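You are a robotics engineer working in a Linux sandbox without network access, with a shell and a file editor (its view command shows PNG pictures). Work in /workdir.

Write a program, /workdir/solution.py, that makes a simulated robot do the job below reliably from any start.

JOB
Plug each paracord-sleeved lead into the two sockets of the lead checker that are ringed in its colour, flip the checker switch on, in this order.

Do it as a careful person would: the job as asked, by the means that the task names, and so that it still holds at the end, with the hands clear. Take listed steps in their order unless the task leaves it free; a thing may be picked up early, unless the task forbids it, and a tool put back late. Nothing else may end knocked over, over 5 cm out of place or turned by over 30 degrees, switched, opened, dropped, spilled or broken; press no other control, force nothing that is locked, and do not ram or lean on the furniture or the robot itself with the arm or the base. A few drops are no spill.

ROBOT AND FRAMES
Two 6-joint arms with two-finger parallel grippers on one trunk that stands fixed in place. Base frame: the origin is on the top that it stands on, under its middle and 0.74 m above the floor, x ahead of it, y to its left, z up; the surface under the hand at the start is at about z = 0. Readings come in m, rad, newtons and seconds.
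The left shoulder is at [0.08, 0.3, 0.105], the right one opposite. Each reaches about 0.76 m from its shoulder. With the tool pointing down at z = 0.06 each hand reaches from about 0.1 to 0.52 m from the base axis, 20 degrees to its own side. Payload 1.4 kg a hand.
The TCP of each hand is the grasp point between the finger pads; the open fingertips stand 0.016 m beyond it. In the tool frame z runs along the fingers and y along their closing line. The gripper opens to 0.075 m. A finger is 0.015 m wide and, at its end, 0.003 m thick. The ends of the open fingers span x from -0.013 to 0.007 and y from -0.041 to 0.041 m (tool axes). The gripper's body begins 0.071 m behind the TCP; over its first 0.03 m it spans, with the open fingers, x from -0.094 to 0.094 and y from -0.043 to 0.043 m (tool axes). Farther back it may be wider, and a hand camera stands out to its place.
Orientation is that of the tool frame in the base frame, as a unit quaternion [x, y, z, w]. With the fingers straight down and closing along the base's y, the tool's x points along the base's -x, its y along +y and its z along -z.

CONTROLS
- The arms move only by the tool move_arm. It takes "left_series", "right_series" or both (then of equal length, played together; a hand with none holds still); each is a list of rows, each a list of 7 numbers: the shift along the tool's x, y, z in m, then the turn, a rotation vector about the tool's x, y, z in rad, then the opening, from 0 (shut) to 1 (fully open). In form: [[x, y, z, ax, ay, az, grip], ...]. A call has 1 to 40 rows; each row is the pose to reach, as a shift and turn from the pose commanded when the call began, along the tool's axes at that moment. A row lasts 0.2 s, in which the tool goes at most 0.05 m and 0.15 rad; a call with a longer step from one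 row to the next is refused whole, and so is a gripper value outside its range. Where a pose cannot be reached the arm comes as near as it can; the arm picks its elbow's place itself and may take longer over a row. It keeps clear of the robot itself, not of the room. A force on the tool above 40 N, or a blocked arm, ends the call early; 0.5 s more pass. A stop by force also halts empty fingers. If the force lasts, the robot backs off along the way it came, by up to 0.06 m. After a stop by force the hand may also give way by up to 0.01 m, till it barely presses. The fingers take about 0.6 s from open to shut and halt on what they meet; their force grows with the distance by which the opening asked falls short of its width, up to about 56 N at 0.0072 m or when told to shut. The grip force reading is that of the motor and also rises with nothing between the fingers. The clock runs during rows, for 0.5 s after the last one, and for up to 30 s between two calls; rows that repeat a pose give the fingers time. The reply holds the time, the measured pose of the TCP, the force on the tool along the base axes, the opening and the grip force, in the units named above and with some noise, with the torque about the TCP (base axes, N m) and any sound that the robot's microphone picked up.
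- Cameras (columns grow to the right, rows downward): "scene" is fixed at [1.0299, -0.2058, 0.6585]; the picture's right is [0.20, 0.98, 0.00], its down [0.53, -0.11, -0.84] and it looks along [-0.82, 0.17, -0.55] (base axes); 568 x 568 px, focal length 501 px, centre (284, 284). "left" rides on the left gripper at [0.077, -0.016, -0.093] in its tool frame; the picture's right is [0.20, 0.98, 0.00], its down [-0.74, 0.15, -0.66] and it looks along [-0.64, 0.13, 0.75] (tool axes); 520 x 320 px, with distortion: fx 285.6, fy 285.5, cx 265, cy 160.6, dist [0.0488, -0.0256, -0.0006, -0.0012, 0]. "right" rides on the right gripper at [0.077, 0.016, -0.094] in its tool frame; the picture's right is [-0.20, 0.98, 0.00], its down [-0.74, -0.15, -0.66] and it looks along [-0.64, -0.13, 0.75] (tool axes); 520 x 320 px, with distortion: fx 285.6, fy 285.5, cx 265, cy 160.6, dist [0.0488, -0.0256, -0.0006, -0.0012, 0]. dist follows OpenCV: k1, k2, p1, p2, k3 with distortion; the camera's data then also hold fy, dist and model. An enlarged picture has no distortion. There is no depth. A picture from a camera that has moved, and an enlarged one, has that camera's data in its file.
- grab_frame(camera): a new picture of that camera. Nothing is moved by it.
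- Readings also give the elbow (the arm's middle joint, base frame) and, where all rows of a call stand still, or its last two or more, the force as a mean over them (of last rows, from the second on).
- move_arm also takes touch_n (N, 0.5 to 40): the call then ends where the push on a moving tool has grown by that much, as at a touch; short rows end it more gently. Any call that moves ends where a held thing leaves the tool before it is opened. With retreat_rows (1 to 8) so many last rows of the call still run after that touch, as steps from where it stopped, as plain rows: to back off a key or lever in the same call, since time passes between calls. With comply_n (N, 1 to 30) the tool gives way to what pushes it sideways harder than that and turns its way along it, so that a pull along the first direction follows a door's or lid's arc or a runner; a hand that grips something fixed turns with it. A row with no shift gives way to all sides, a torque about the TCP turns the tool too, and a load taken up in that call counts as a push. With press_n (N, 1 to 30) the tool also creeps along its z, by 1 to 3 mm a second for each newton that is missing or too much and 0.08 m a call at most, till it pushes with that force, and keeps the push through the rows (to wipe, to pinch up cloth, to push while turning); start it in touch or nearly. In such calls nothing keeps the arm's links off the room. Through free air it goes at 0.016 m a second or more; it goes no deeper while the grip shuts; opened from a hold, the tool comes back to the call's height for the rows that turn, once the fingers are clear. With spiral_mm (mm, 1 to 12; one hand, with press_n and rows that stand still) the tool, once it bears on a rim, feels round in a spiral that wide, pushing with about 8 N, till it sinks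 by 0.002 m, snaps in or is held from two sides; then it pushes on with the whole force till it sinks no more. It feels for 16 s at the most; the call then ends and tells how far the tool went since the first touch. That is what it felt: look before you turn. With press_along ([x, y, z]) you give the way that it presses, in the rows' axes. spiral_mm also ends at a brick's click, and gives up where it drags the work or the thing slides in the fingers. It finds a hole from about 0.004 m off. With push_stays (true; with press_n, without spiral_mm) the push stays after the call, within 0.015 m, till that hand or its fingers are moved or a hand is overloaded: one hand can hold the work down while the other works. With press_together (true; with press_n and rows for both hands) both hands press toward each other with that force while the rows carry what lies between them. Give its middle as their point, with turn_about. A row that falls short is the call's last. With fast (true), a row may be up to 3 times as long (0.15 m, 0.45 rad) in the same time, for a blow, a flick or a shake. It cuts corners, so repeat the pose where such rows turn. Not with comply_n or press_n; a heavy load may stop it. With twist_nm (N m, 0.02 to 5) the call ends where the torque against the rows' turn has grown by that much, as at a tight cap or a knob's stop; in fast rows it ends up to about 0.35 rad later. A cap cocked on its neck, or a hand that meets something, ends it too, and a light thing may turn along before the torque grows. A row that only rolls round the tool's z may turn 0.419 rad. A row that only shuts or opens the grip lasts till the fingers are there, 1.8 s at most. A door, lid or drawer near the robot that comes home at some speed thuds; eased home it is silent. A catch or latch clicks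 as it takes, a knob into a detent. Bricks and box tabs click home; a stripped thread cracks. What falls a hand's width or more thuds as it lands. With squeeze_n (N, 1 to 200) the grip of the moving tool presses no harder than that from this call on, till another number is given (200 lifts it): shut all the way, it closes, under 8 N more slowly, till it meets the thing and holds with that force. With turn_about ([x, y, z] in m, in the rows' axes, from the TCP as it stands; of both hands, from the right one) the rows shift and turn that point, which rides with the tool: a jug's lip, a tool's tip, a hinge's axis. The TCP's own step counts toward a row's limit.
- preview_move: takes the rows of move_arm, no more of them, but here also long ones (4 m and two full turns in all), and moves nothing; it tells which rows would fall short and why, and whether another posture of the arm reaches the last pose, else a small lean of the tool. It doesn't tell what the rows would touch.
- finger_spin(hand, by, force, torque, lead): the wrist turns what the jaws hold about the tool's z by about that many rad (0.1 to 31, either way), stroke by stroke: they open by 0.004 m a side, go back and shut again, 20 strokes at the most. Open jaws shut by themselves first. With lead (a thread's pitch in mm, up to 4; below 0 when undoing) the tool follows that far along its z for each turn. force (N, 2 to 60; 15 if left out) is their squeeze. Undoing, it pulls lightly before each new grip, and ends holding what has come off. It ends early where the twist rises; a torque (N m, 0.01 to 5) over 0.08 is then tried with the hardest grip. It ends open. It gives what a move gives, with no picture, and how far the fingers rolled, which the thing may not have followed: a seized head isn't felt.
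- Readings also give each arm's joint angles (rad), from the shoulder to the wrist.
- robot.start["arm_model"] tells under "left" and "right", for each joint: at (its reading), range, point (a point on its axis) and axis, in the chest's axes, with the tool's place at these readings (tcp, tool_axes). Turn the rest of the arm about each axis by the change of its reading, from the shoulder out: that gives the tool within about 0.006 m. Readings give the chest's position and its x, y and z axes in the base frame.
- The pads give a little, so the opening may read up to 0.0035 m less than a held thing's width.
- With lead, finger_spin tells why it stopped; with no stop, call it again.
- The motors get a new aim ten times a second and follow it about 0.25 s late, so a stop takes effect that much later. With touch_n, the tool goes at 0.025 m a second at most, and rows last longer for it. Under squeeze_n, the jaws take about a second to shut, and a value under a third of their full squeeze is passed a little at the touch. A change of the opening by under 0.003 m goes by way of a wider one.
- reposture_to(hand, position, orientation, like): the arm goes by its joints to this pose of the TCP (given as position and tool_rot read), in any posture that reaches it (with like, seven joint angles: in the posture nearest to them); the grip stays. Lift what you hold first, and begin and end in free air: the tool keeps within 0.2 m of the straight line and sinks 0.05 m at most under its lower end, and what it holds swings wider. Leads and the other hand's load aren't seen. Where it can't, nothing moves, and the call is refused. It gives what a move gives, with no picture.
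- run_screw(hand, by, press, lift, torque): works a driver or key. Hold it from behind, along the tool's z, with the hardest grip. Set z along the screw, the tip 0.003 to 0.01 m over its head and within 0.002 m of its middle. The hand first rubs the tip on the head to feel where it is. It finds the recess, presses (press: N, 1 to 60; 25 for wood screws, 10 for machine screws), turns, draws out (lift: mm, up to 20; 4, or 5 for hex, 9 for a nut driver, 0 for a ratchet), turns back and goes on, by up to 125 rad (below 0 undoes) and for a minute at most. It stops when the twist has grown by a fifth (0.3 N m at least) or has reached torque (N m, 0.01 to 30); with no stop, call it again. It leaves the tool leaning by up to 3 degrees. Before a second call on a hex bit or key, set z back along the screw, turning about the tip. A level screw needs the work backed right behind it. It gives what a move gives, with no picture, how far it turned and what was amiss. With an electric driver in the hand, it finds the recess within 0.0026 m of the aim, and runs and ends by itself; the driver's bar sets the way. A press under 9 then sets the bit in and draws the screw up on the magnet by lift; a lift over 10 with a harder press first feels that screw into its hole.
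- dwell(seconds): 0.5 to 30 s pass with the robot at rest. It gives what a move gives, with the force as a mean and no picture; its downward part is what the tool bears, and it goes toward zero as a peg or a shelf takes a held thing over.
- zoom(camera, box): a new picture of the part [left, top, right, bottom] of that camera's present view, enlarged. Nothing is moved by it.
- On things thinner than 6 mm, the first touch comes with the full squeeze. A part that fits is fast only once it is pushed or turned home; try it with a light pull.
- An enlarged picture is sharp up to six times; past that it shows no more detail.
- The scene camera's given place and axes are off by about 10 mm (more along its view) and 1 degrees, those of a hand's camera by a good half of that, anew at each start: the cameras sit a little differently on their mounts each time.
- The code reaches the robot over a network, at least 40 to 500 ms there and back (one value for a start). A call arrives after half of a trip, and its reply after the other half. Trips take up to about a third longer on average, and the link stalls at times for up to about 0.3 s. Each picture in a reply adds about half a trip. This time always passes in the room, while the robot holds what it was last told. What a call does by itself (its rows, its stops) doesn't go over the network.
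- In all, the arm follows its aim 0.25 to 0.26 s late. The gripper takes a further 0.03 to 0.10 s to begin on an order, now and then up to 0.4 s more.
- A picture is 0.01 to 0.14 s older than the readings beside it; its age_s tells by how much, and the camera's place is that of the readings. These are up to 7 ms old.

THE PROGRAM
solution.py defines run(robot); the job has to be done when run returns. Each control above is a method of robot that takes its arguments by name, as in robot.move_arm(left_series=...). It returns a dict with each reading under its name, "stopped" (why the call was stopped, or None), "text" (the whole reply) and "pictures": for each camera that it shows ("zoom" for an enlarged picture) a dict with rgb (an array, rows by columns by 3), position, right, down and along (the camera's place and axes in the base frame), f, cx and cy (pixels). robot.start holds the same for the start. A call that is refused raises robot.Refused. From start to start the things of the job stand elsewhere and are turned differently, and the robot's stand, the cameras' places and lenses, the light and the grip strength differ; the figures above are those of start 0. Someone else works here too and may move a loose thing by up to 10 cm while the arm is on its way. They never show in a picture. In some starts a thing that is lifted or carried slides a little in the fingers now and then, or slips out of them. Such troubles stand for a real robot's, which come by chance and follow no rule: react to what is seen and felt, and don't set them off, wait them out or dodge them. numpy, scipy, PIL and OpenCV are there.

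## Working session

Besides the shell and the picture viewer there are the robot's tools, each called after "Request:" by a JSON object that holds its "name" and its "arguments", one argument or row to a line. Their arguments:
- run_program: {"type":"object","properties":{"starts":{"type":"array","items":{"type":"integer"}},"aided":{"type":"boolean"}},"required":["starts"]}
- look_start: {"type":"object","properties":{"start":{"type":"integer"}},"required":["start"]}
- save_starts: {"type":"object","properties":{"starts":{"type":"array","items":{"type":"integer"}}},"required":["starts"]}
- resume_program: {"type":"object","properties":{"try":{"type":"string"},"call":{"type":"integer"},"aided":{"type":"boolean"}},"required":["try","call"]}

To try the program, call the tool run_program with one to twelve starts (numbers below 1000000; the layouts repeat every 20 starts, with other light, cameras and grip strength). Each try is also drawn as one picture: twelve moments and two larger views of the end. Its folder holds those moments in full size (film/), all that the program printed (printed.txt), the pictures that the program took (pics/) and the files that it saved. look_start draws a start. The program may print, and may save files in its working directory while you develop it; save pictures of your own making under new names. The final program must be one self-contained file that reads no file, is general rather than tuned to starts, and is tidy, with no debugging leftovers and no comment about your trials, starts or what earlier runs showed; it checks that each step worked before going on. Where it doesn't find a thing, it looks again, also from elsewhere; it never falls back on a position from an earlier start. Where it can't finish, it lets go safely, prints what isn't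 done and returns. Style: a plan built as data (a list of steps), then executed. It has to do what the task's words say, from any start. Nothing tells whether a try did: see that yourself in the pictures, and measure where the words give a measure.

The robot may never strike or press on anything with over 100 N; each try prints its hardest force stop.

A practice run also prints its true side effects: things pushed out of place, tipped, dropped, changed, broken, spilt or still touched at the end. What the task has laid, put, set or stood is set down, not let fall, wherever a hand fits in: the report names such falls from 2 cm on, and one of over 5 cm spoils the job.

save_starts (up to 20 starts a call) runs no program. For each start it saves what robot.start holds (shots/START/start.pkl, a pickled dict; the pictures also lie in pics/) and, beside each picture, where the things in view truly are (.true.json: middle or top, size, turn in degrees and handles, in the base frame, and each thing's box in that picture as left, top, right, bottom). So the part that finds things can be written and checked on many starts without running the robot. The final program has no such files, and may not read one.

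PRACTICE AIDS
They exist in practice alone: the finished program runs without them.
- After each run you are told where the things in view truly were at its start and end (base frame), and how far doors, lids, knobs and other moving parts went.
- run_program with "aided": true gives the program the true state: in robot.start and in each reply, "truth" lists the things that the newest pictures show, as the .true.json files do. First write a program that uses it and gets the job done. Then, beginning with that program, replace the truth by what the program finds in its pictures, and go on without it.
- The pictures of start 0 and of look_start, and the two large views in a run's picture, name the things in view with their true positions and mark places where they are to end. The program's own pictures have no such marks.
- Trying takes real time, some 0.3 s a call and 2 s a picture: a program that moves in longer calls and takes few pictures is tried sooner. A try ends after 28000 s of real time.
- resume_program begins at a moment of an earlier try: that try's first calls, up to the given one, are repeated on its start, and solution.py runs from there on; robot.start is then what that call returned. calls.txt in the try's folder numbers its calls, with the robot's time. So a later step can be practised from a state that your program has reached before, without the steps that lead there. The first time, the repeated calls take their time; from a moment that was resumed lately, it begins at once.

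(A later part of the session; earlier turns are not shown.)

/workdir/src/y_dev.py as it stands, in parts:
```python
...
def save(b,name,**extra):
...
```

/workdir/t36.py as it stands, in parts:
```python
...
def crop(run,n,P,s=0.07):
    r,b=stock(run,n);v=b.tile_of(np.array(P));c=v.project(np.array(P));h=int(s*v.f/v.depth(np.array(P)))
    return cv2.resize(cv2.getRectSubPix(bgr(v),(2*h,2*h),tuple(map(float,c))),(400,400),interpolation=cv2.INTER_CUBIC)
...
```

View /workdir/runs/029_start8119/film.png

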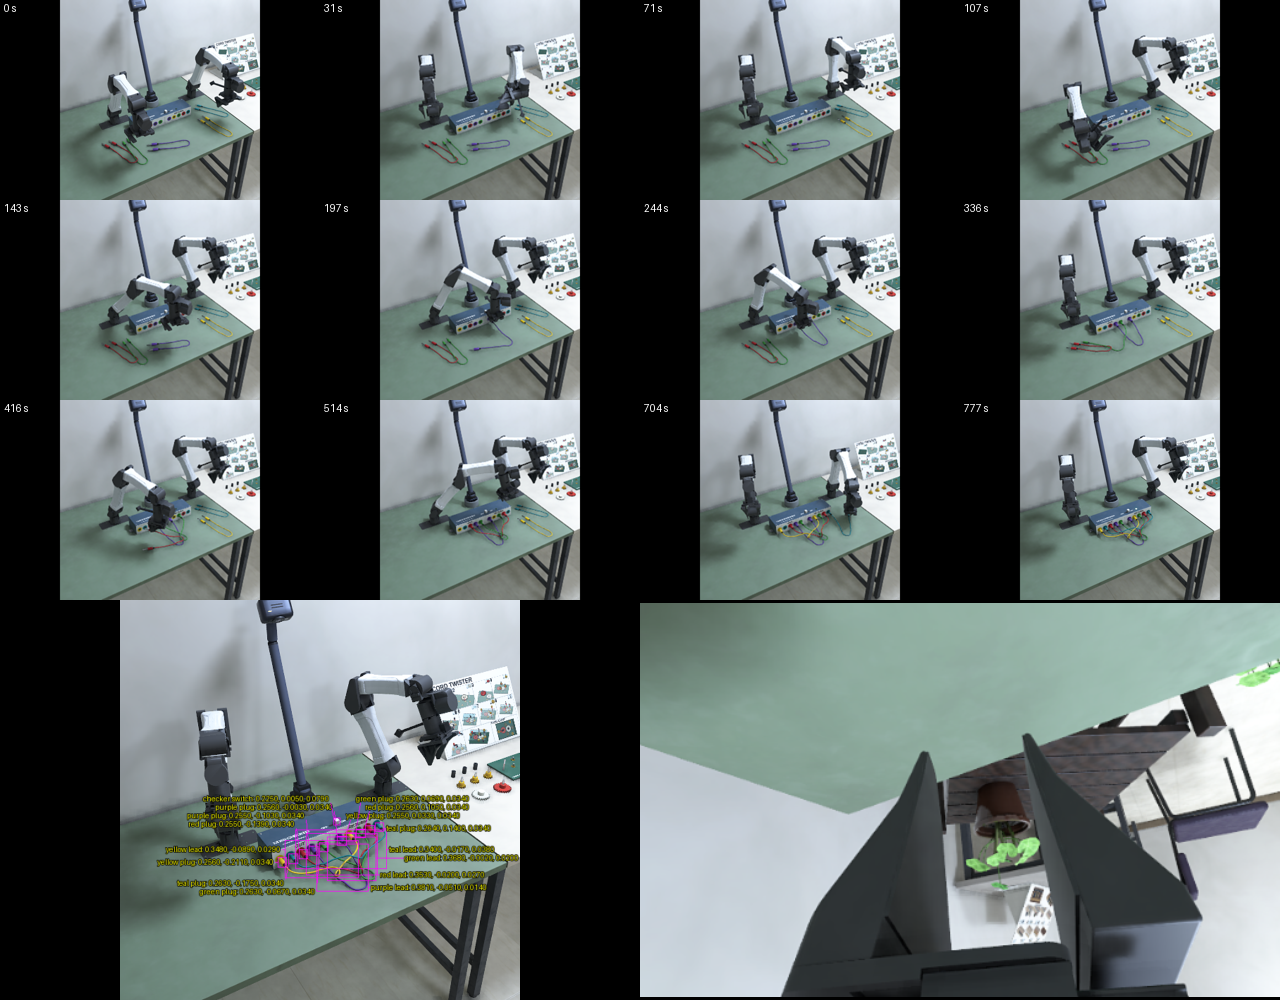

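```bash
cd /workdir && ls runs/030_start8508 && head -c 1200 runs/030_start8508/calls.txt; echo; for d in runs/029_* runs/030_*; do echo "$d calls=$(wc -l < $d/calls.txt) slip=$(grep -ciE 'slip|left the|thud|fell|drop' $d/calls.txt) spiral=$(grep -c spiral $d/calls.txt) printed=$(tr '\n' '|' < $d/printed.txt | cut -c1-120)"; done
```

```text
calls.txt
film
film.png
pics
printed.txt
solution.py
1 2.9 s move_arm
2 5.6 s move_arm
3 5.7 s zoom
4 5.9 s zoom
5 6.1 s zoom
6 6.2 s zoom
7 6.3 s zoom
8 6.6 s zoom
9 6.7 s zoom
10 6.8 s zoom
11 7.0 s zoom
12 13.1 s move_arm
13 13.1 s zoom
14 21.9 s move_arm
15 22.0 s zoom
16 30.9 s move_arm
17 32.3 s move_arm
18 32.4 s zoom
19 41.5 s move_arm
20 42.9 s move_arm
21 43.0 s zoom
22 51.5 s move_arm
23 51.6 s zoom
24 59.4 s move_arm
25 59.4 s zoom
26 68.4 s move_arm
27 68.4 s zoom
28 72.9 s move_arm
29 73.0 s zoom
30 81.3 s move_arm
31 81.4 s zoom
32 84.4 s move_arm
33 84.5 s zoom
34 88.9 s move_arm
35 88.9 s zoom
36 91.8 s move_arm
37 91.9 s zoom
38 93.5 s move_arm
39 94.5 s move_arm
40 96.7 s move_arm
41 97.5 s reposture_to
42 97.5 s zoom
43 97.6 s zoom
44 97.7 s zoom
45 97.8 s zoom
46 103.9 s move_arm
47 104.0 s zoom
48 112.5 s move_arm
49 112.5 s zoom
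50 121.5 s move_arm
51 122.9 s move_arm
52 123.0 s zoom
53 131.1 s move_arm
54 131.2 s zoom
55 135.3 s move_arm
56 135.4 s zoom
57 144.3 s move_arm
58 144.4 s zoom
59 148.9 s move_arm
60 149.0 s zoom
61 157.9 s move_arm
62 159.5 s move_arm
63 159.5 s zoom
64 166.9 s move_arm
65 167.0 s zoom
66 170.0 s move_arm
67 170.1 s zoom
68 174.3 s move_arm
69 174.4 s zoom
70 177.2 s move_arm
71 17
runs/029_start7000 calls=584 slip=0 spiral=0 printed=All leads are plugged and the checker is on.|
runs/029_start7101 calls=575 slip=0 spiral=0 printed=All leads are plugged and the checker is on.|
runs/029_start7203 calls=578 slip=0 spiral=0 printed=All leads are plugged and the checker is on.|
runs/029_start7304 calls=576 slip=0 spiral=0 printed=All leads are plugged and the checker is on.|
runs/029_start7406 calls=576 slip=0 spiral=0 printed=All leads are plugged and the checker is on.|
runs/029_start7509 calls=576 slip=0 spiral=0 printed=All leads are plugged and the checker is on.|
runs/029_start7611 calls=580 slip=0 spiral=0 printed=All leads are plugged and the checker is on.|
runs/029_start7714 calls=582 slip=0 spiral=0 printed=All leads are plugged and the checker is on.|
runs/029_start7816 calls=595 slip=0 spiral=0 printed=All leads are plugged and the checker is on.|
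runs/029_start7917 calls=582 slip=0 spiral=0 printed=All leads are plugged and the checker is on.|
runs/029_start8018 calls=582 slip=0 spiral=0 printed=All leads are plugged and the checker is on.|
runs/029_start8119 calls=572 slip=0 spiral=0 printed=All leads are plugged and the checker is on.|
runs/030_start8202 calls=578 slip=0 spiral=0 printed=All leads are plugged and the checker is on.|
runs/030_start8305 calls=606 slip=0 spiral=0 printed=All leads are plugged and the checker is on.|
runs/030_start8407 calls=579 slip=0 spiral=0 printed=All leads are plugged and the checker is on.|
runs/030_start8508 calls=708 slip=0 spiral=0 printed=All leads are plugged and the checker is on.|
runs/030_start8610 calls=578 slip=0 spiral=0 printed=All leads are plugged and the checker is on.|
runs/030_start8712 calls=582 slip=0 spiral=0 printed=All leads are plugged and the checker is on.|
runs/030_start8813 calls=589 slip=0 spiral=0 printed=All leads are plugged and the checker is on.|
runs/030_start8915 calls=637 slip=0 spiral=0 printed=All leads are plugged and the checker is on.|
```

View /workdir/runs/030_start8508/film.png

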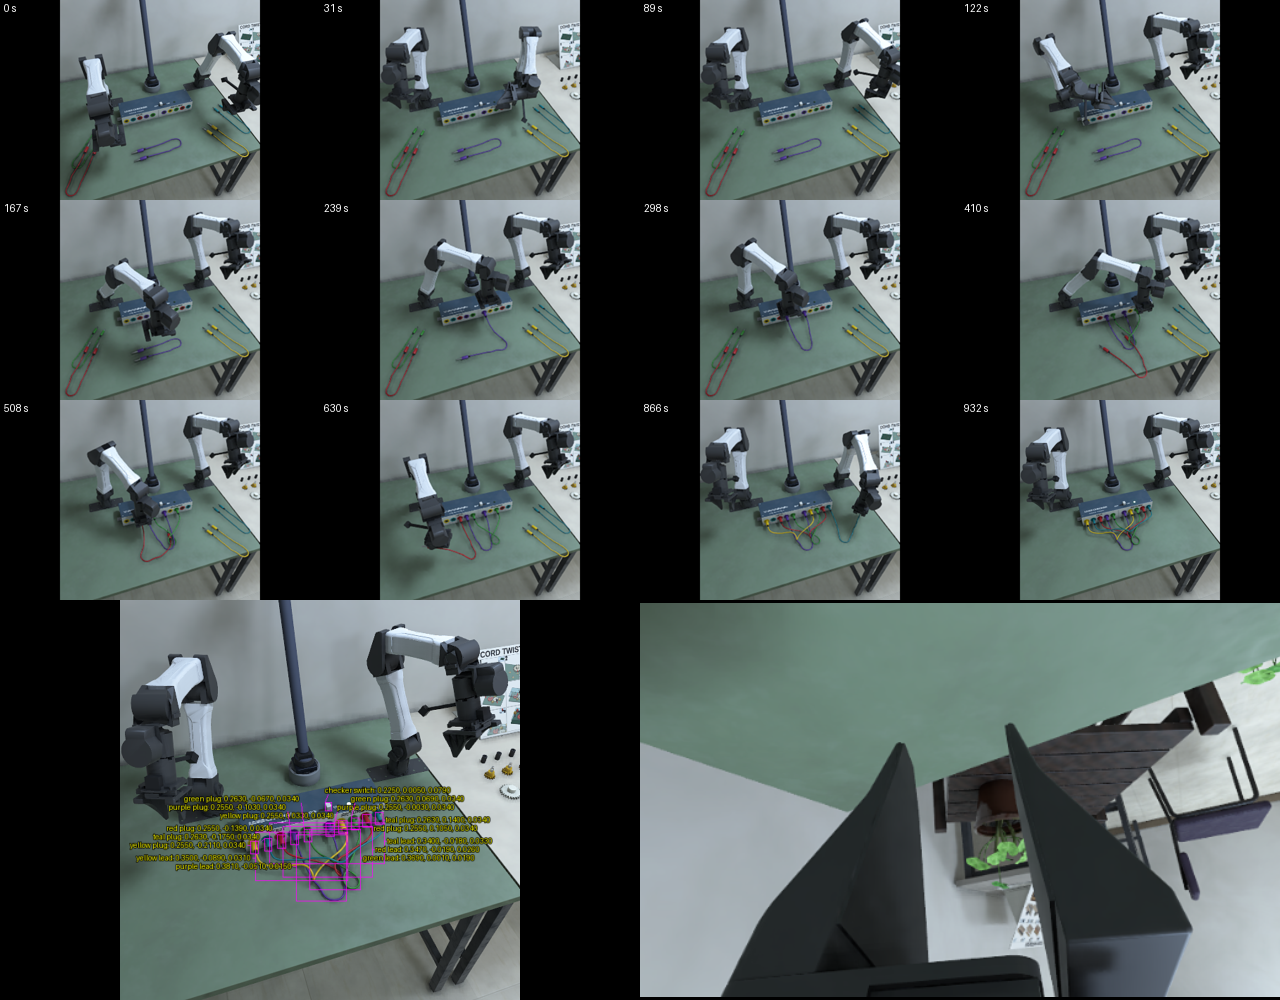

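```bash
cd /workdir && ls runs/030_start8508/pics | wc -l && ls runs/030_start8508/pics | tail -30 && ls runs/030_start8508/film && awk '$2>480 && $2<720' runs/030_start8508/calls.txt | grep -v move_arm | tr '\n' ';'
```

```text
308
689_zoom.json
689_zoom.png
690_zoom.json
690_zoom.png
691_zoom.json
691_zoom.png
693_zoom.json
693_zoom.png
695_zoom.json
695_zoom.png
699_zoom.json
699_zoom.png
716_zoom.json
716_zoom.png
742_zoom.json
742_zoom.png
743_zoom.json
743_zoom.png
744_zoom.json
744_zoom.png
745_zoom.json
745_zoom.png
754_zoom.json
754_zoom.png
755_zoom.json
755_zoom.png
756_zoom.json
756_zoom.png
757_zoom.json
757_zoom.png
00_0s.png
01_31s.png
02_89s.png
03_122s.png
04_167s.png
05_239s.png
06_298s.png
07_410s.png
08_508s.png
09_630s.png
10_866s.png
11_932s.png
332 488.2 s reposture_to;333 488.3 s zoom;334 488.4 s zoom;335 488.5 s zoom;336 488.6 s zoom;338 493.2 s zoom;339 493.5 s zoom;345 501.9 s reposture_to;346 501.9 s zoom;347 502.1 s zoom;348 502.1 s zoom;349 502.2 s zoom;364 523.9 s zoom;388 554.5 s reposture_to;389 554.5 s zoom;390 554.6 s zoom;391 554.7 s zoom;392 554.8 s zoom;394 560.6 s zoom;396 562.3 s zoom;398 565.1 s zoom;400 566.8 s zoom;404 572.3 s zoom;411 578.5 s zoom;437 613.7 s reposture_to;438 613.7 s zoom;439 613.8 s zoom;440 613.9 s zoom;441 614.0 s zoom;443 618.9 s zoom;445 620.6 s zoom;449 626.1 s zoom;465 640.9 s zoom;493 679.5 s reposture_to;494 679.5 s zoom;495 679.6 s zoom;496 679.7 s zoom;497 679.8 s zoom;499 684.4 s zoom;501 686.1 s zoom;505 691.3 s zoom;513 698.2 s zoom;
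```

```bash
cd /workdir && sed -n 1,140p solution.py; grep -n "^def \|^class \|    def " solution.py
```

```text
"""Plugs five leads into the lead checker and switches the checker on."""
import collections
import contextlib
import functools
import itertools
import math
import re

import cv2
import numpy as np
from scipy import ndimage
from scipy.optimize import least_squares
from scipy.spatial.transform import Rotation

SIDES = ("left", "right")
EX, EY, EZ = np.eye(3)
TOOL_DOWN = np.diag([-1.0, 1.0, -1.0])


# ---------------------------------------------------------------- geometry
# These functions take one vector, angle or pose, or a stack of them.

def length(v):
    return np.linalg.norm(v, axis=-1)


def unit(v):
    v = np.asarray(v, float)
    return v / length(v)[..., None]


def scaled(amounts, vector):
    return np.asarray(amounts, float)[..., None] * vector


def rot(vector):
    return Rotation.from_rotvec(vector).as_matrix()


def rotvec(matrix):
    return Rotation.from_matrix(matrix).as_rotvec()


def rotated(matrix, vector):
    return (matrix @ np.asarray(vector, float)[..., None])[..., 0]


def heading(angle):
    return scaled(np.cos(angle), EX) + scaled(np.sin(angle), EY)


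def bearing(vector):
    return np.arctan2(vector[..., 1], vector[..., 0])


def grid(*axes):
    """Every combination of the values, as one flat array for each axis."""
    return [axis.ravel() for axis in np.meshgrid(*axes, indexing="ij")]


def segment_gaps(points, start, end):
    way = end - start
    share = np.sum((points - start) * way, axis=-1) / (np.sum(way * way, axis=-1) + 1e-12)
    return length(points - start - scaled(np.clip(share, 0, 1), way))


def box_gaps(points, low, high):
    return length(points - np.clip(points, low, high))


def attitude(yaw=0.0, roll=0.0, pitch=0.0):
    """Fingers down with the camera toward -x, then pitched, rolled and yawed."""
    return rot(scaled(yaw, EZ)) @ rot(scaled(roll, EX)) @ rot(scaled(pitch, EY)) @ TOOL_DOWN


class Pose:
    """A rigid placement: rotation matrix R and position p."""

    def __init__(self, R, p):
        self.R, self.p = np.asarray(R, float), np.asarray(p, float)
        if self.R.ndim != self.p.ndim + 1:
            stack = self.R.shape[:-2] or self.p.shape[:-1]
            self.R, self.p = self.R + np.zeros(stack + (3, 3)), self.p + np.zeros(stack + (3,))

    def __getitem__(self, index):
        return Pose(self.R[index], self.p[index])

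    def __matmul__(self, other):
        return Pose(self.R @ other.R, rotated(self.R, other.p) + self.p)

    def __call__(self, points):
        turned = np.asarray(points, float) @ self.R.swapaxes(-1, -2)
        return turned + (self.p[..., None, :] if np.ndim(points) > 1 else self.p)

    def inverse(self):
        back = self.R.swapaxes(-1, -2)
        return Pose(back, -rotated(back, self.p))

    def shifted(self, by):
        return Pose(self.R, self.p + by)

    def turned(self, vector, about):
        turn = rot(vector)
        return Pose(turn @ self.R, about + rotated(turn, self.p - about))

    def nudged(self, six):
        """This pose shifted and turned a little along its own axes."""
        return self @ Pose(rot(six[3:]), six[:3])


class Kinematics:
    """One arm. Angles: base yaw, three pitches, side tilt, roll."""

    def __init__(self, model, chest):
        used = [i for i, axis in enumerate(model["axis"]) if np.any(axis)]
        self.used = used
        self.zero = np.array([0, 0, 1, 1, 1, 0]) * math.pi / 2
        place, points, axes = Pose(np.eye(3), chest), [], []
        for i, zero in zip(used, self.zero):
            point, axis = np.array(model["point"][i]), unit(model["axis"][i])
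            points.append(place(point))
            axes.append(place.R @ axis)
            turn = rot(axis * (zero - model["at"][i]))
            place = place @ Pose(turn, point - turn @ point)
        self.points, self.tcp = np.array(points), place(model["tcp"])
        self.axes = np.array([EZ, EY, EY, EY, EX, EZ])
        self.signs = np.sign(np.sum(self.axes * axes, axis=1))
        ends = (np.array(model["range"])[used] - self.zero[:, None]) * self.signs[:, None]
        self.low, self.high = ends.min(axis=1), ends.max(axis=1)
        self.base = self.points[0] * [1, 1, 0]
        self.wrist = np.array([*self.points[5, :2], self.points[4, 2]])

    def angles(self, reading):
        return (np.array(reading)[self.used] - self.zero) * self.signs

    def links(self, q):
        out = []
        for point, axis, angle in zip(self.points, self.axes, np.transpose(q)):
            turn = rot(scaled(angle, axis))
            joint = Pose(turn, point - turn @ point)
23:def length(v):
27:def unit(v):
32:def scaled(amounts, vector):
36:def rot(vector):
40:def rotvec(matrix):
44:def rotated(matrix, vector):
48:def heading(angle):
52:def bearing(vector):
56:def grid(*axes):
61:def segment_gaps(points, start, end):
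67:def box_gaps(points, low, high):
71:def attitude(yaw=0.0, roll=0.0, pitch=0.0):
76:class Pose:
79:    def __init__(self, R, p):
85:    def __getitem__(self, index):
88:    def __matmul__(self, other):
91:    def __call__(self, points):
95:    def inverse(self):
99:    def shifted(self, by):
102:    def turned(self, vector, about):
106:    def nudged(self, six):
111:class Kinematics:
114:    def __init__(self, model, chest):
133:    def angles(self, reading):
136:    def links(self, q):
144:    def forward(self, q):
147:    def solve(self, pose):
167:    def jacobian(self, q):
173:    def margin(self, q):
177:    def weight_torques(self, q):
197:class Lens:
200:    def __init__(self, pose, f, centre, size):
205:    def of(picture):
211:    def at(self, pose):
214:    def depth(self, points):
217:    def project(self, points):
221:    def rays(self, pixels):
225:    def on_level(self, pixels, z):
229:    def shows(self, points, border=0):
234:class View(Lens):
237:    def __init__(self, picture, gain):
246:    def mask(self, paint):
255:    def leads(self):
259:def white_balance(picture):
269:def sample(image, pixels):
277:def find_edges(view, paint, pixels, normals, reach):
301:def soften(errors):
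321:def behind_checker(eye, points):
328:def find_rings(view):
346:def circle(count):
352:def socket_row(view):
368:def ring_colour(view, place):
373:def checker_outlines(colours):
385:def image_normals(lens, points, tangents, outward):
392:class Marks:
395:    def __init__(self, points, pixels, normals):
398:    def errors(self, lens):
402:def checker_marks(view, colours, reach):
411:def register(view, colours, doubt):
418:    def adjust(errors, start):
419:        def cost(x):
458:class Plug:
461:    def __init__(self, colour, kind, centre, axis, score=0.0):
467:    def yaw(self):
471:    def tip(self):
475:    def tail(self):
478:    def placed(self, centre, axis):
481:    def moved(self, pose):
484:    def nudged(self, five):
490:    def outline(self, eye):
516:def barrel_edges(view, plug, reach, shown):
523:    def errors(trial):
529:def fit_plug(view, guess, doubt, reaches=(0.004, 0.002, 0.001), shown=None):
546:def solid_mask(view, colour, width):
548:    def closed(share):
556:def likeness(view, mask, radius, centres, axes):
563:    def mean(image, lengths, widths, beyond=0):
580:def find_plugs(view, colour, kind, wanted):
617:def settled_plug(view, guess):
623:    def at_level(z, axis):
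632:def covered(view, plug):
638:def distinct(plugs):
646:def find_cord(view, colour):
655:    def mean(image, widths):
666:def plug_in_socket(view, socket, colour, kind):
673:    def mean(image, first, last, widths=(0,)):
682:def bore_shows(view, socket):
687:def find_knob(view):
716:class Setback(Exception):
720:def hand_balls(opening):
732:class Arm:
735:    def __init__(self, robot, side):
753:    def read(self, reply):
764:    def stand(self, errors):
769:    def bend(errors, torques, play):
776:    def skew(errors, q):
779:    def tool_at(self, errors, q, torques, play):
783:    def pose_of(self, q, play=0):
787:    def pose(self):
791:    def camera(self):
796:    def base(self):
799:    def angles_for(self, pose, rounds=2):
808:    def balls(self, q, opening):
818:    def ease(self, q):
827:    def leaned(self, pose, spare=0.04):
840:    def look(self, point=None, radius=None):
844:    def look_at_fingers(self, point, radius):
848:    def viewpoints(self, eyes, targets, random):
862:    def remember(self, view, marks, noise):
872:    def calibrate(self):
878:        def cost(x, limit):
889:        def gradient(x, limit):
900:    def grip(self):
903:    def command(self, rows):
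915:    def send(self, angles):
923:    def anchor(self):
930:    def set_opening(self, opening):
934:    def check_grip(self):
940:    def holds_cleanly(self):
945:    def track(self, goals, start=None):
963:    def paced(self, angles, stride):
974:    def follow(self, angles, stride):
978:    def glide(self, *goals, stride=0.03):
981:    def haul(self, *goals):
994:    def strains(self, q, force):
999:    def braced(self, pose, force):
1004:    def press(self, pose, force, through=()):
1012:    def pressing(self, way):
1019:def photograph(robot, camera, lens, gain, point=None, radius=None):
1032:def finger_corners(width):
1036:def find_finger_corners(views, lens, points):
1057:def plug_in_hand(view, guess, width):
1059:    def shown(points):
1065:    def fit(shift, doubt):
1083:class Bench:
1086:    def __init__(self, robot):
1098:    def look(self, point=None, radius=None):
1101:    def other(self, arm):
1106:    def gaps(self, points, floor):
1114:    def clearance(self, arm, q, opening, floor=0.0):
1119:    def apart(self, arm, q, other_q):
1128:    def route(self, arm, goal):
1151:    def travel(self, arm, goal):
1157:    def rest_pose(self, arm):
1161:    def park(self, *arms):
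1172:    def sight_sockets(self):
1185:    def find_checker(self):
1211:    def sockets(self, colour):
1214:    def vacant(self, colour):
1217:    def socket_kind(self, views, colour):
1226:    def survey(self):
1243:    def tile_of(self, point):
1246:    def on_table(self, eye, places):
1254:    def loose_plugs(self, views, colour):
1258:            def wanted(places):
1265:    def find_loose(self, colour):
1277:    def footprint(self, colour, plugs):
1288:    def loop(self, colour):
1294:    def under_loop(self, places, colour):
1299:    def awkwardness(self, places):
1308:    def clutter(views, places, colour=None):
1314:    def checker_viewpoints(self, arm):
1323:    def learn_arm(self, arm):
1353:    def sight_plugs(self, arm, view, plugs):
1379:def holding(held, plug, rolls=0.0):
1386:def at_socket(held, socket, gap, rolls):
1391:def grasp_pose(plug, turn, roll, pitch, back):
1400:def likeliest_offset(misses):
1407:    def enters(places):
1414:class Job(Bench):
1417:    def __init__(self, robot):
1424:    def insertion_roll(self, arm, held, socket):
1435:    def grasps(self, arm, plug, views):
1453:    def direct_grasp(self, arm, plug, socket, grasps):
1465:    def best_grasp(self, arm, plug, socket, grasps):
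1470:    def next_lead(self):
1479:        def pieces(lead, other):
1484:        def tangled(lead):
1488:        def harm(first, later):
1496:        def cost(order):
1502:    def upset(self, plug, socket, other_end):
1511:    def choose(self, plugs):
1526:    def spot_plug(self, arm, plug, radius):
1537:    def hover(self, arm, pose, height):
1540:    def approach(self, arm, plug, grasp, socket):
1560:    def close_on(self, arm, pose):
1569:    def pick(self, arm, plug, grasp):
1582:    def check_hold(self, arm):
1588:    def carry(self, arm, goal):
1590:        def raised(pose):
1599:    def laying_pose(self, arm):
1628:    def put_down(self, arm):
1634:    def let_go(self, arm):
1643:    def free_hands(self):
1659:    def choose_drag(self, colour, plugs):
1682:    def drag(self, arm, cord, shift):
1701:    def feel(self, arm, socket):
1706:    def slide(self, arm, socket, at, way, done):
1722:    def draw_out(self, arm, socket, at):
1729:    def seat(self, arm, socket, at, home):
1746:    def insert(self, arm, socket, roll):
1750:        def at(gap):
1774:    def deliver(self, arm, socket):
1776:        def roll():
1788:    def grip_in_socket(self, socket):
1806:    def press_home(self, socket):
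1811:    def start_over(self, socket):
1823:    def unplugged(self):
1826:    def plug_an_end(self):
1845:    def switched_on(self):
1848:    def sight_knob(self):
1860:    def push_switch(self):
1880:    def take_stock(self):
1892:def make_plan(job):
1893:    def plugged(count):
1896:    def calibration(arm):
1907:def attempt(action, tries):
1920:def execute(step, job):
1931:def run(robot):
```

```bash
cd /workdir && python3 - <<'E'
import glob,os
from PIL import Image, ImageDraw
fs=sorted(glob.glob('runs/030_start8508/pics/*.png'))
n=lambda f:int(os.path.basename(f).split('_')[0])
def sheet(sel,name,cols,w):
    ims=[Image.open(f).convert('RGB') for f in sel]
    rows=(len(ims)+cols-1)//cols
    S=Image.new('RGB',(cols*w,rows*w))
    for i,(f,im) in enumerate(zip(sel,ims)):
        im.thumbnail((w,w)); S.paste(im,((i%cols)*w,(i//cols)*w)); ImageDraw.Draw(S).text(((i%cols)*w+3,(i//cols)*w+3),str(n(f)),fill=(255,255,0))
    S.save(name); print(name,[n(f) for f in sel])
sheet(fs[-4:],'/tmp/end8508.png',2,640)
sheet([f for f in fs if 350<=n(f)<=530],'/tmp/red8508.png',7,220)
E
sed -n 1695,1941p solution.py
```

```text
/tmp/end8508.png [754, 755, 756, 757]
/tmp/red8508.png [370, 371, 372, 373, 375, 376, 383, 384, 385, 386, 402, 428, 429, 430, 431, 433, 435, 437, 440, 444, 451, 479, 480, 481, 482, 484, 486, 490, 507]
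        arm.haul(*(arm.leaned(pose.shifted(share * shift + 0.008 * EZ)) for share in (0, 1, 0.85)))
        arm.opening = 0.024
        self.let_go(arm)

    # -- plugging it in

    def feel(self, arm, socket):
        """The force with which the hand pushes toward the plate, and the pin's end relative to the socket."""
        force, pose = arm.pressing(-EX)
        return force, pose(arm.held.tip) - SOCKETS[socket]

    def slide(self, arm, socket, at, way, done):
        """Works the plug in (way 1) or out (-1) with rising force, rocking it where it jams; tells whether done() came."""
        force, tip = self.feel(arm, socket)
        depths, hinges = [tip[0]], itertools.cycle([EY, -EY, EZ, -EZ])
        while not done() and way * force < MOST_FORCE and (len(depths) < 14 or way * (depths[-14] - depths[-1]) > 0.003):
            pose, rise = at(depths[-1] - way * 0.004), 1.2
            if way * force > SEATING_FORCE:
                pose, rise = pose.turned(ROCKING * next(hinges), SOCKETS[socket]), 0.4
            arm.press(pose, -force * EX)
            force, tip = self.feel(arm, socket)
            depths.append(tip[0])
            force += way * (rise if way * (depths[-2] - depths[-1]) < 0.002 else -0.3)
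        reached = done()
        arm.press(at(depths[-1]), 0 * EX)
        return reached

    def draw_out(self, arm, socket, at):
        self.seated.discard(socket)
        if not self.slide(arm, socket, at, -1, lambda: self.feel(arm, socket)[1][0] > 0):
            raise Setback(f"the {arm.held.colour} plug sticks in its socket")
        self.occupied.discard(socket)
        arm.glide(at(STANDOFF), stride=0.005)

    def seat(self, arm, socket, at, home):
        """Pushes the plug in till home() and tries it with a light pull; draws it out again if it is not fast."""
        if self.slide(arm, socket, at, 1, home):
            depth = self.feel(arm, socket)[1][0]
            arm.press(at(depth), PROBE_FORCE * EX)
            fast = self.feel(arm, socket)[1][0] < depth + 0.005 and "pop" not in arm.sounds
            arm.press(at(depth), 0 * EX)
            if fast:
                self.occupied.add(socket)
                self.seated.add(socket)
                self.stand_outs.pop(socket, None)
                self.tried = []
                self.let_go(arm)
                return
        self.draw_out(arm, socket, at)
        raise Setback(f"the {arm.held.colour} plug did not snap home")

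    def insert(self, arm, socket, roll):
        """Feels for the socket's bore and seats the plug in it."""
        held, misses, offset = arm.held, [], np.zeros(3)

        def at(gap):
            return at_socket(held, socket, gap, roll).shifted(offset)

        arm.haul(*(arm.leaned(at(STANDOFF).shifted(up * EZ), 0.02) for up in (CARRY_Z - SOCKET_Z, 0)))
        arm.glide(arm.leaned(at(STANDOFF + 0.008), 0.02), at(STANDOFF), stride=0.004)
        stray = (arm.pose(held.tip) - SOCKETS[socket]) * ACROSS      # by the joints' friction and the cord's pull
        arm.sounds.clear()
        while len(misses) < 10:
            arm.check_grip()
            wanted = likeliest_offset(misses)
            offset = wanted - np.clip(stray, -0.008, 0.008)
            arm.press(at(-0.007), -PROBE_FORCE * EX, through=[at(STANDOFF), at(0)])
            touch = tip = self.feel(arm, socket)[1]
            if -ENTERED < tip[0] < -0.002:
                arm.press(at(-0.012), -PROBE_FORCE * EX)
                tip = self.feel(arm, socket)[1]
            if tip[0] < -ENTERED or any(touch[0] < miss[0] - DEEPER for miss in misses):
                offset = tip * ACROSS
                return self.seat(arm, socket, at, lambda: "snap" in arm.sounds)
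            misses.append(touch)
            stray += 0.7 * (touch - wanted) * ACROSS
            arm.glide(at(tip[0]), at(STANDOFF), stride=0.005)
        raise Setback(f"the {held.colour} plug did not find its socket")

    def deliver(self, arm, socket):
        """Takes the held plug to the socket and plugs it in."""
        def roll():
            angle = self.insertion_roll(arm, arm.held, socket)
            if angle is None or not arm.holds_cleanly():
                raise Setback(f"the {arm.held.colour} plug needs another grip")
            return angle

        self.carry(arm, at_socket(arm.held, socket, STANDOFF, roll()))
        self.check_hold(arm)
        self.insert(arm, socket, roll())

    # -- plugs that are in their sockets already

    def grip_in_socket(self, socket):
        """Takes hold of the plug in a socket; returns the arm, and its pose as a function of the pin's depth."""
        colour = self.colours[socket]
        held = Plug(colour, self.kinds[colour], USUAL_HOLD, EX, 1.0)
        stand_out = max(plug_in_socket(self.tile_of(SOCKETS[socket]), socket, colour, held.kind)[1], 0)
        for arm in sorted(self.arms, key=lambda arm: length(arm.base - SOCKETS[socket])):
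            roll = self.insertion_roll(arm, held, socket)
            if roll is not None:
                at = functools.partial(at_socket, held, socket, rolls=roll)
                arm.opening = 2 * held.radius + GRASP_GAP
                self.hover(arm, at(stand_out - held.pin), 0.035)
                self.close_on(arm, at(stand_out - held.pin))
                arm.held = held
                arm.check_grip()
                arm.sounds.clear()
                return arm, at
        raise Setback(f"no hand gets at the {colour} plug in its socket")

    def press_home(self, socket):
        """Seats a plug that has been pulled part of the way out; one that is still latched gives no snap."""
        arm, at = self.grip_in_socket(socket)
        self.seat(arm, socket, at, lambda: "snap" in arm.sounds or self.feel(arm, socket)[0] > SEATING_FORCE + 3)

    def start_over(self, socket):
        """Unplugs a lead whose other end cannot be taken, and draws it out to the side, farther each time."""
        arm, at = self.grip_in_socket(socket)
        self.draw_out(arm, socket, at)
        self.check_hold(arm)
        side, more = np.sign(arm.base[1]), min(self.drags[arm.held.colour] - 1, 2)
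        place = np.array([0.16, 0.42 * side, CARRY_Z]) + more * np.array([0.02, 0.03 * side, 0.1])
        self.carry(arm, Pose(attitude(-0.5 * side), place))
        self.put_down(arm)

    # -- one end after the other

    def unplugged(self):
        return [colour for colour in COLOURS if len(self.seated.intersection(self.sockets(colour))) < 2]

    def plug_an_end(self):
        """Plugs the next end of a lead, or brings it to where that can be done."""
        colour = self.next_lead()
        filled = self.occupied.intersection(self.sockets(colour))
        if filled - self.seated:
            return self.press_home(min(filled - self.seated))
        plugs = self.find_loose(colour)
        choice = self.choose(plugs)
        if choice is None:
            self.tried = []
            self.drags[colour] += 1
            return self.start_over(min(filled)) if filled else self.drag(*self.choose_drag(colour, plugs))
        arm, plug, grasp, socket = choice
        self.tried.append((arm, plug.centre))
        self.pick(arm, *self.approach(arm, plug, grasp, socket))
        return self.deliver(arm, socket)

    # -- the switch

    def switched_on(self):
        return self.knob[1] > KNOB[1] + 0.8 * KNOB_TRAVEL

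    def sight_knob(self):
        """Where the switch's knob is; the hands' cameras look for it if the scene camera does not show it."""
        knob = find_knob(self.tile_of(KNOB))
        for arm in self.arms:
            if knob is None:
                self.hover(arm, Pose(attitude(), KNOB), 0.08)
                knob = find_knob(arm.look(KNOB, 0.06))
                self.park(arm)
        if knob is None:
            raise Setback("the switch's knob is not to be seen")
        return knob

    def push_switch(self):
        """Straddles the knob and pushes it to ON with the inside of a finger."""
        self.knob = self.sight_knob()
        if self.switched_on():
            return
        opening = 0.036
        start = Pose(attitude(), self.knob + (FINGER_END - 0.004) * EZ)
        touch = start.shifted((opening / 2 - KNOB_HALF[1]) * EY)
        end = touch.shifted((KNOB[1] + KNOB_TRAVEL - self.knob[1]) * EY)
        arm = max(self.arms, key=lambda arm: min(arm.ease(arm.angles_for(pose)) for pose in (start, end)))
        start, touch, end = (arm.leaned(pose, 0.08) for pose in (start, touch, end))
        arm.opening = opening
        self.hover(arm, start, 0.03)
        arm.glide(start, touch, stride=0.005)
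        for force in (3, 6, 10, 15):
            arm.press(end, force * EY)
            if arm.pressing(EY)[1].p[1] > end.p[1] - 0.004:
                break
        arm.glide(end.shifted(-0.007 * EY), arm.leaned(end.shifted(0.035 * EZ - 0.007 * EY)), stride=0.006)

    def take_stock(self):
        """Empties the hands, draws them back, and looks how things stand."""
        self.free_hands()
        if self.colours:
            self.survey()


# ---------------------------------------------------------------- the plan

Step = collections.namedtuple("Step", "name action done tries")


def make_plan(job):
    def plugged(count):
        return lambda: len(COLOURS) - len(job.unplugged()) >= count

    def calibration(arm):
        return Step(f"calibrate the {arm.side} arm", lambda: job.learn_arm(arm), lambda: arm.corners is not None, 5)

    return [Step("find the checker", job.find_checker, lambda: bool(job.tiles), 4),
            *map(calibration, job.arms),
            *(Step(f"plug lead {count} of {len(COLOURS)}", job.plug_an_end, plugged(count), 24)
              for count in range(1, len(COLOURS) + 1)),
            Step("switch the checker on", job.push_switch, job.switched_on, 4),
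            Step("see that every plug is still home", job.plug_an_end, plugged(len(COLOURS)), 4)]


def attempt(action, tries):
    """Runs an action till it gets through; returns None then, else what went wrong last."""
    for _ in range(tries):
        try:
            action()
            return None
        except Setback as setback:
            trouble = str(setback)
        except (ValueError, cv2.error) as error:
            trouble = f"a picture or reading made no sense ({error})"
    return trouble


def execute(step, job):
    """Tries a step till its check passes; returns None then, else what went wrong last."""
    trouble = "its check failed"
    for _ in range(step.tries):
        if step.done():
            break
        trouble = attempt(step.action, 1) or trouble
        trouble = attempt(job.take_stock, 3) or trouble
    return None if step.done() else trouble


def run(robot):
    job = Job(robot)
    plan = make_plan(job)
    for index, step in enumerate(plan):
        trouble = execute(step, job)
        if trouble:
            print(f"Could not {step.name}: {trouble}.")
            print("Not done:", "; ".join(step.name for step in plan[index:]) + ".")
            print("Leads not plugged:", ", ".join(job.unplugged()) or "none")
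            return
    print("All leads are plugged and the checker is on.")
```

View /tmp/end8508.png

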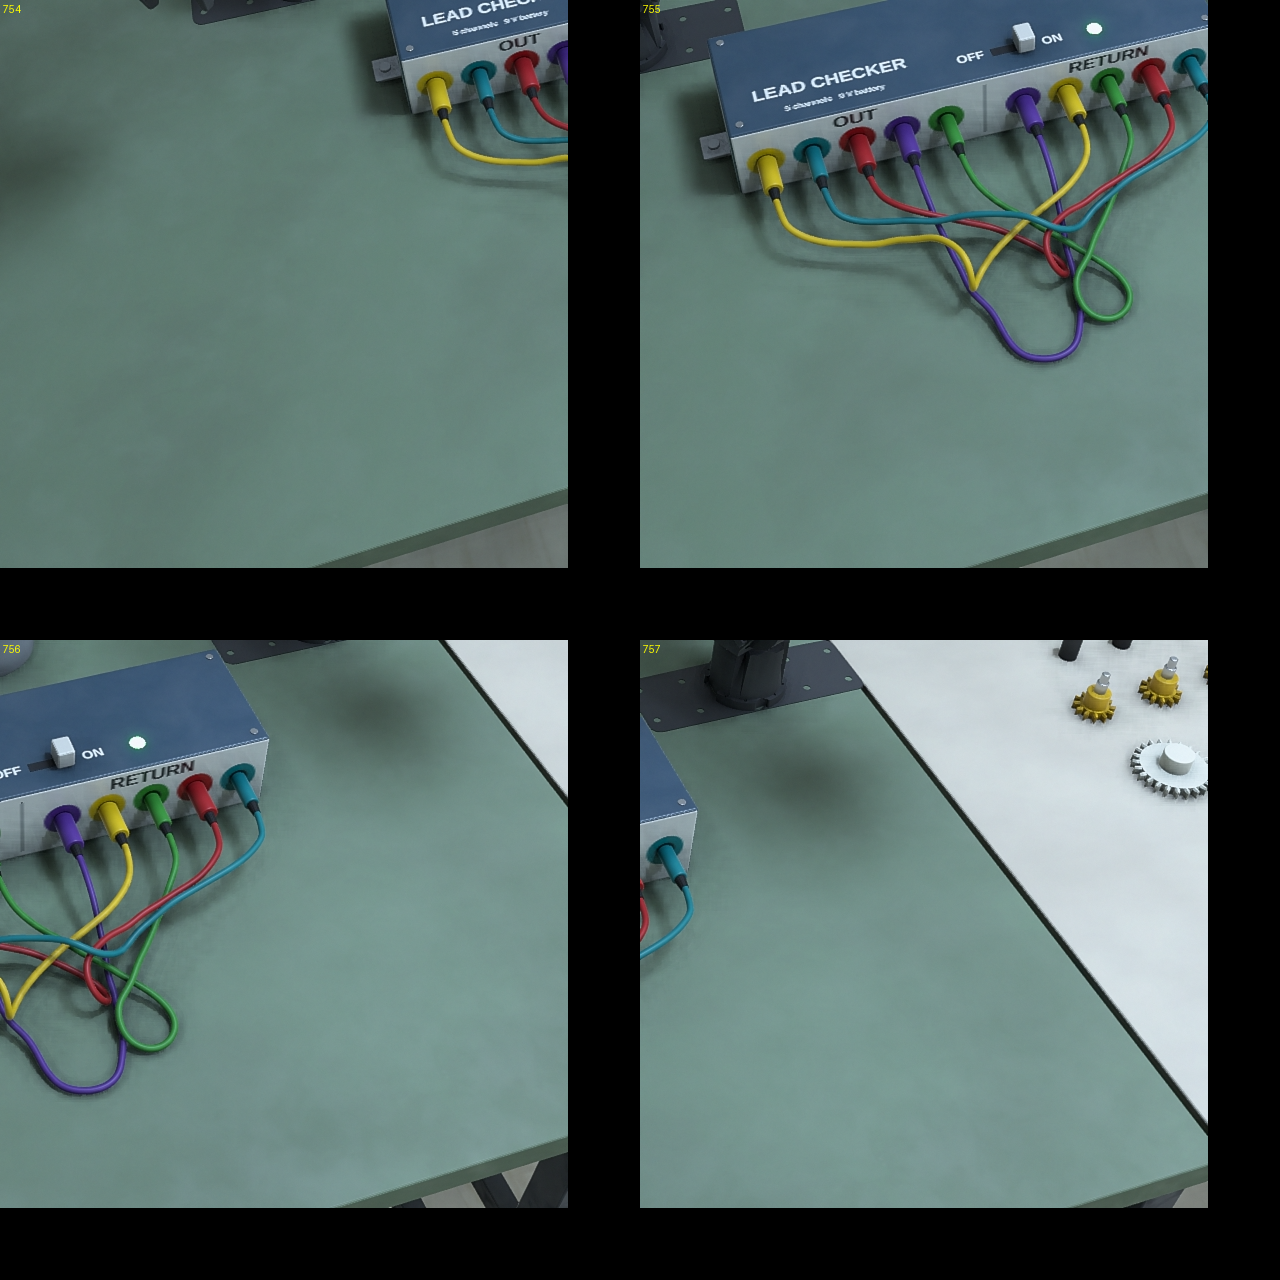

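View /tmp/red8508.png

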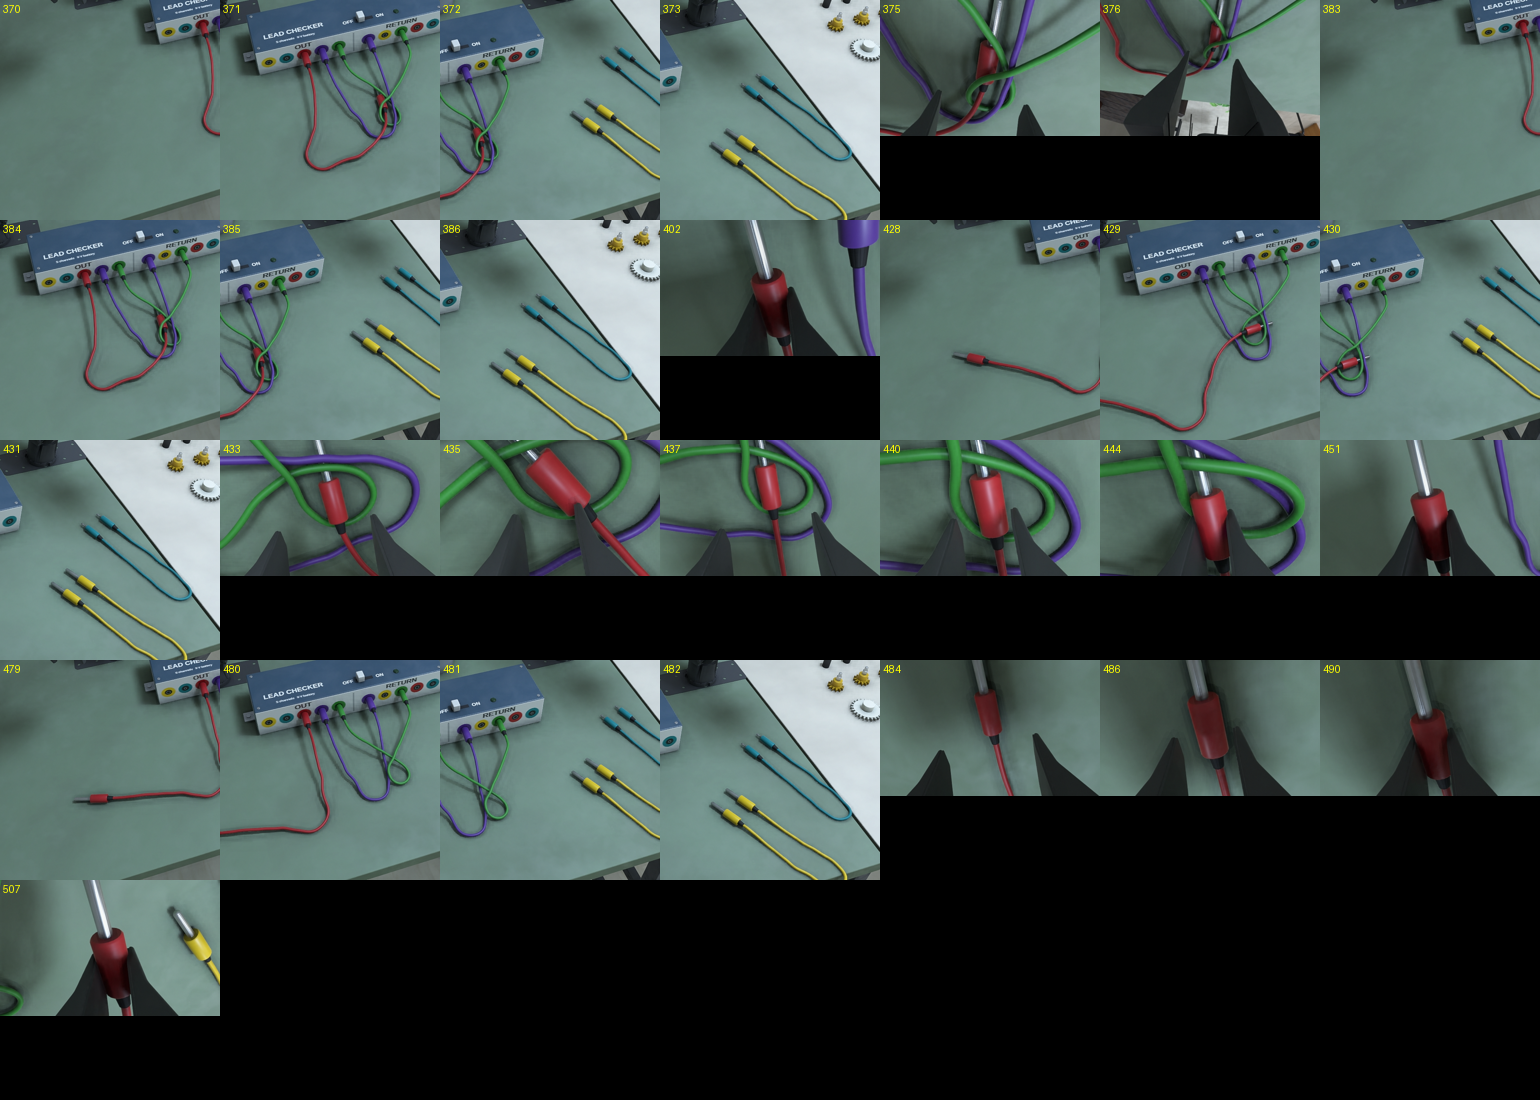

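```bash
cd /workdir && for d in runs/029_* runs/030_*; do echo -n "${d#runs/}:$(grep -c reposture $d/calls.txt) "; done; echo; python3 - <<'E'
import glob,os
from PIL import Image, ImageDraw
n=lambda f:int(os.path.basename(f).split('_')[0])
def tiles(run):
    fs=sorted(glob.glob(f'runs/{run}/pics/*.png'),key=n)
    sq=[f for f in fs if Image.open(f).size==(568,568)]
    groups=[];
    for f in sq:
        if groups and n(f)==n(groups[-1][-1])+1: groups[-1].append(f)
        else: groups.append([f])
    return [g[-4:] for g in groups if len(g)>=4]
w=200
runs=['030_start8915','030_start8305']
S=Image.new('RGB',(9*w,4*w))
for r,run in enumerate(runs):
    gs=tiles(run)[2:]
    print(run,[n(g[0]) for g in gs])
    for i,g in enumerate(gs[:18]):
        im=Image.open(g[1]).convert('RGB').resize((w,w)); p=((i%9)*w,(2*r+i//9)*w); S.paste(im,p); ImageDraw.Draw(S).text((p[0]+3,p[1]+185),f'{run[-4:]} {n(g[1])}',fill=(255,255,0))
S.save('/tmp/extra.png')
w=320
allr=sorted(glob.glob('runs/029_*')+glob.glob('runs/030_*'))
S=Image.new('RGB',(5*w,4*230))
for i,d in enumerate(allr):
    g=tiles(os.path.basename(d))[-1]
    im=Image.open(g[1]).convert('RGB').resize((w,w)).crop((0,0,w,230)); p=((i%5)*w,(i//5)*230); S.paste(im,p); ImageDraw.Draw(S).text((p[0]+3,p[1]+215),d[-4:],fill=(255,255,0))
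S.save('/tmp/ends.png')
E
md5sum solution.py runs/030_start8508/solution.py
```

```text
029_start7000:13 029_start7101:13 029_start7203:13 029_start7304:13 029_start7406:13 029_start7509:13 029_start7611:13 029_start7714:13 029_start7816:13 029_start7917:13 029_start8018:13 029_start8119:13 030_start8202:13 030_start8305:14 030_start8407:13 030_start8508:17 030_start8610:13 030_start8712:13 030_start8813:13 030_start8915:15 
030_start8915 [127, 178, 209, 304, 355, 403, 459, 513, 570, 614, 672, 684]
030_start8305 [94, 152, 205, 260, 318, 368, 417, 470, 526, 542, 586, 638, 651]
0245ee1a8dc65038dd7df18aa68161ab  solution.py
0245ee1a8dc65038dd7df18aa68161ab  runs/030_start8508/solution.py
```

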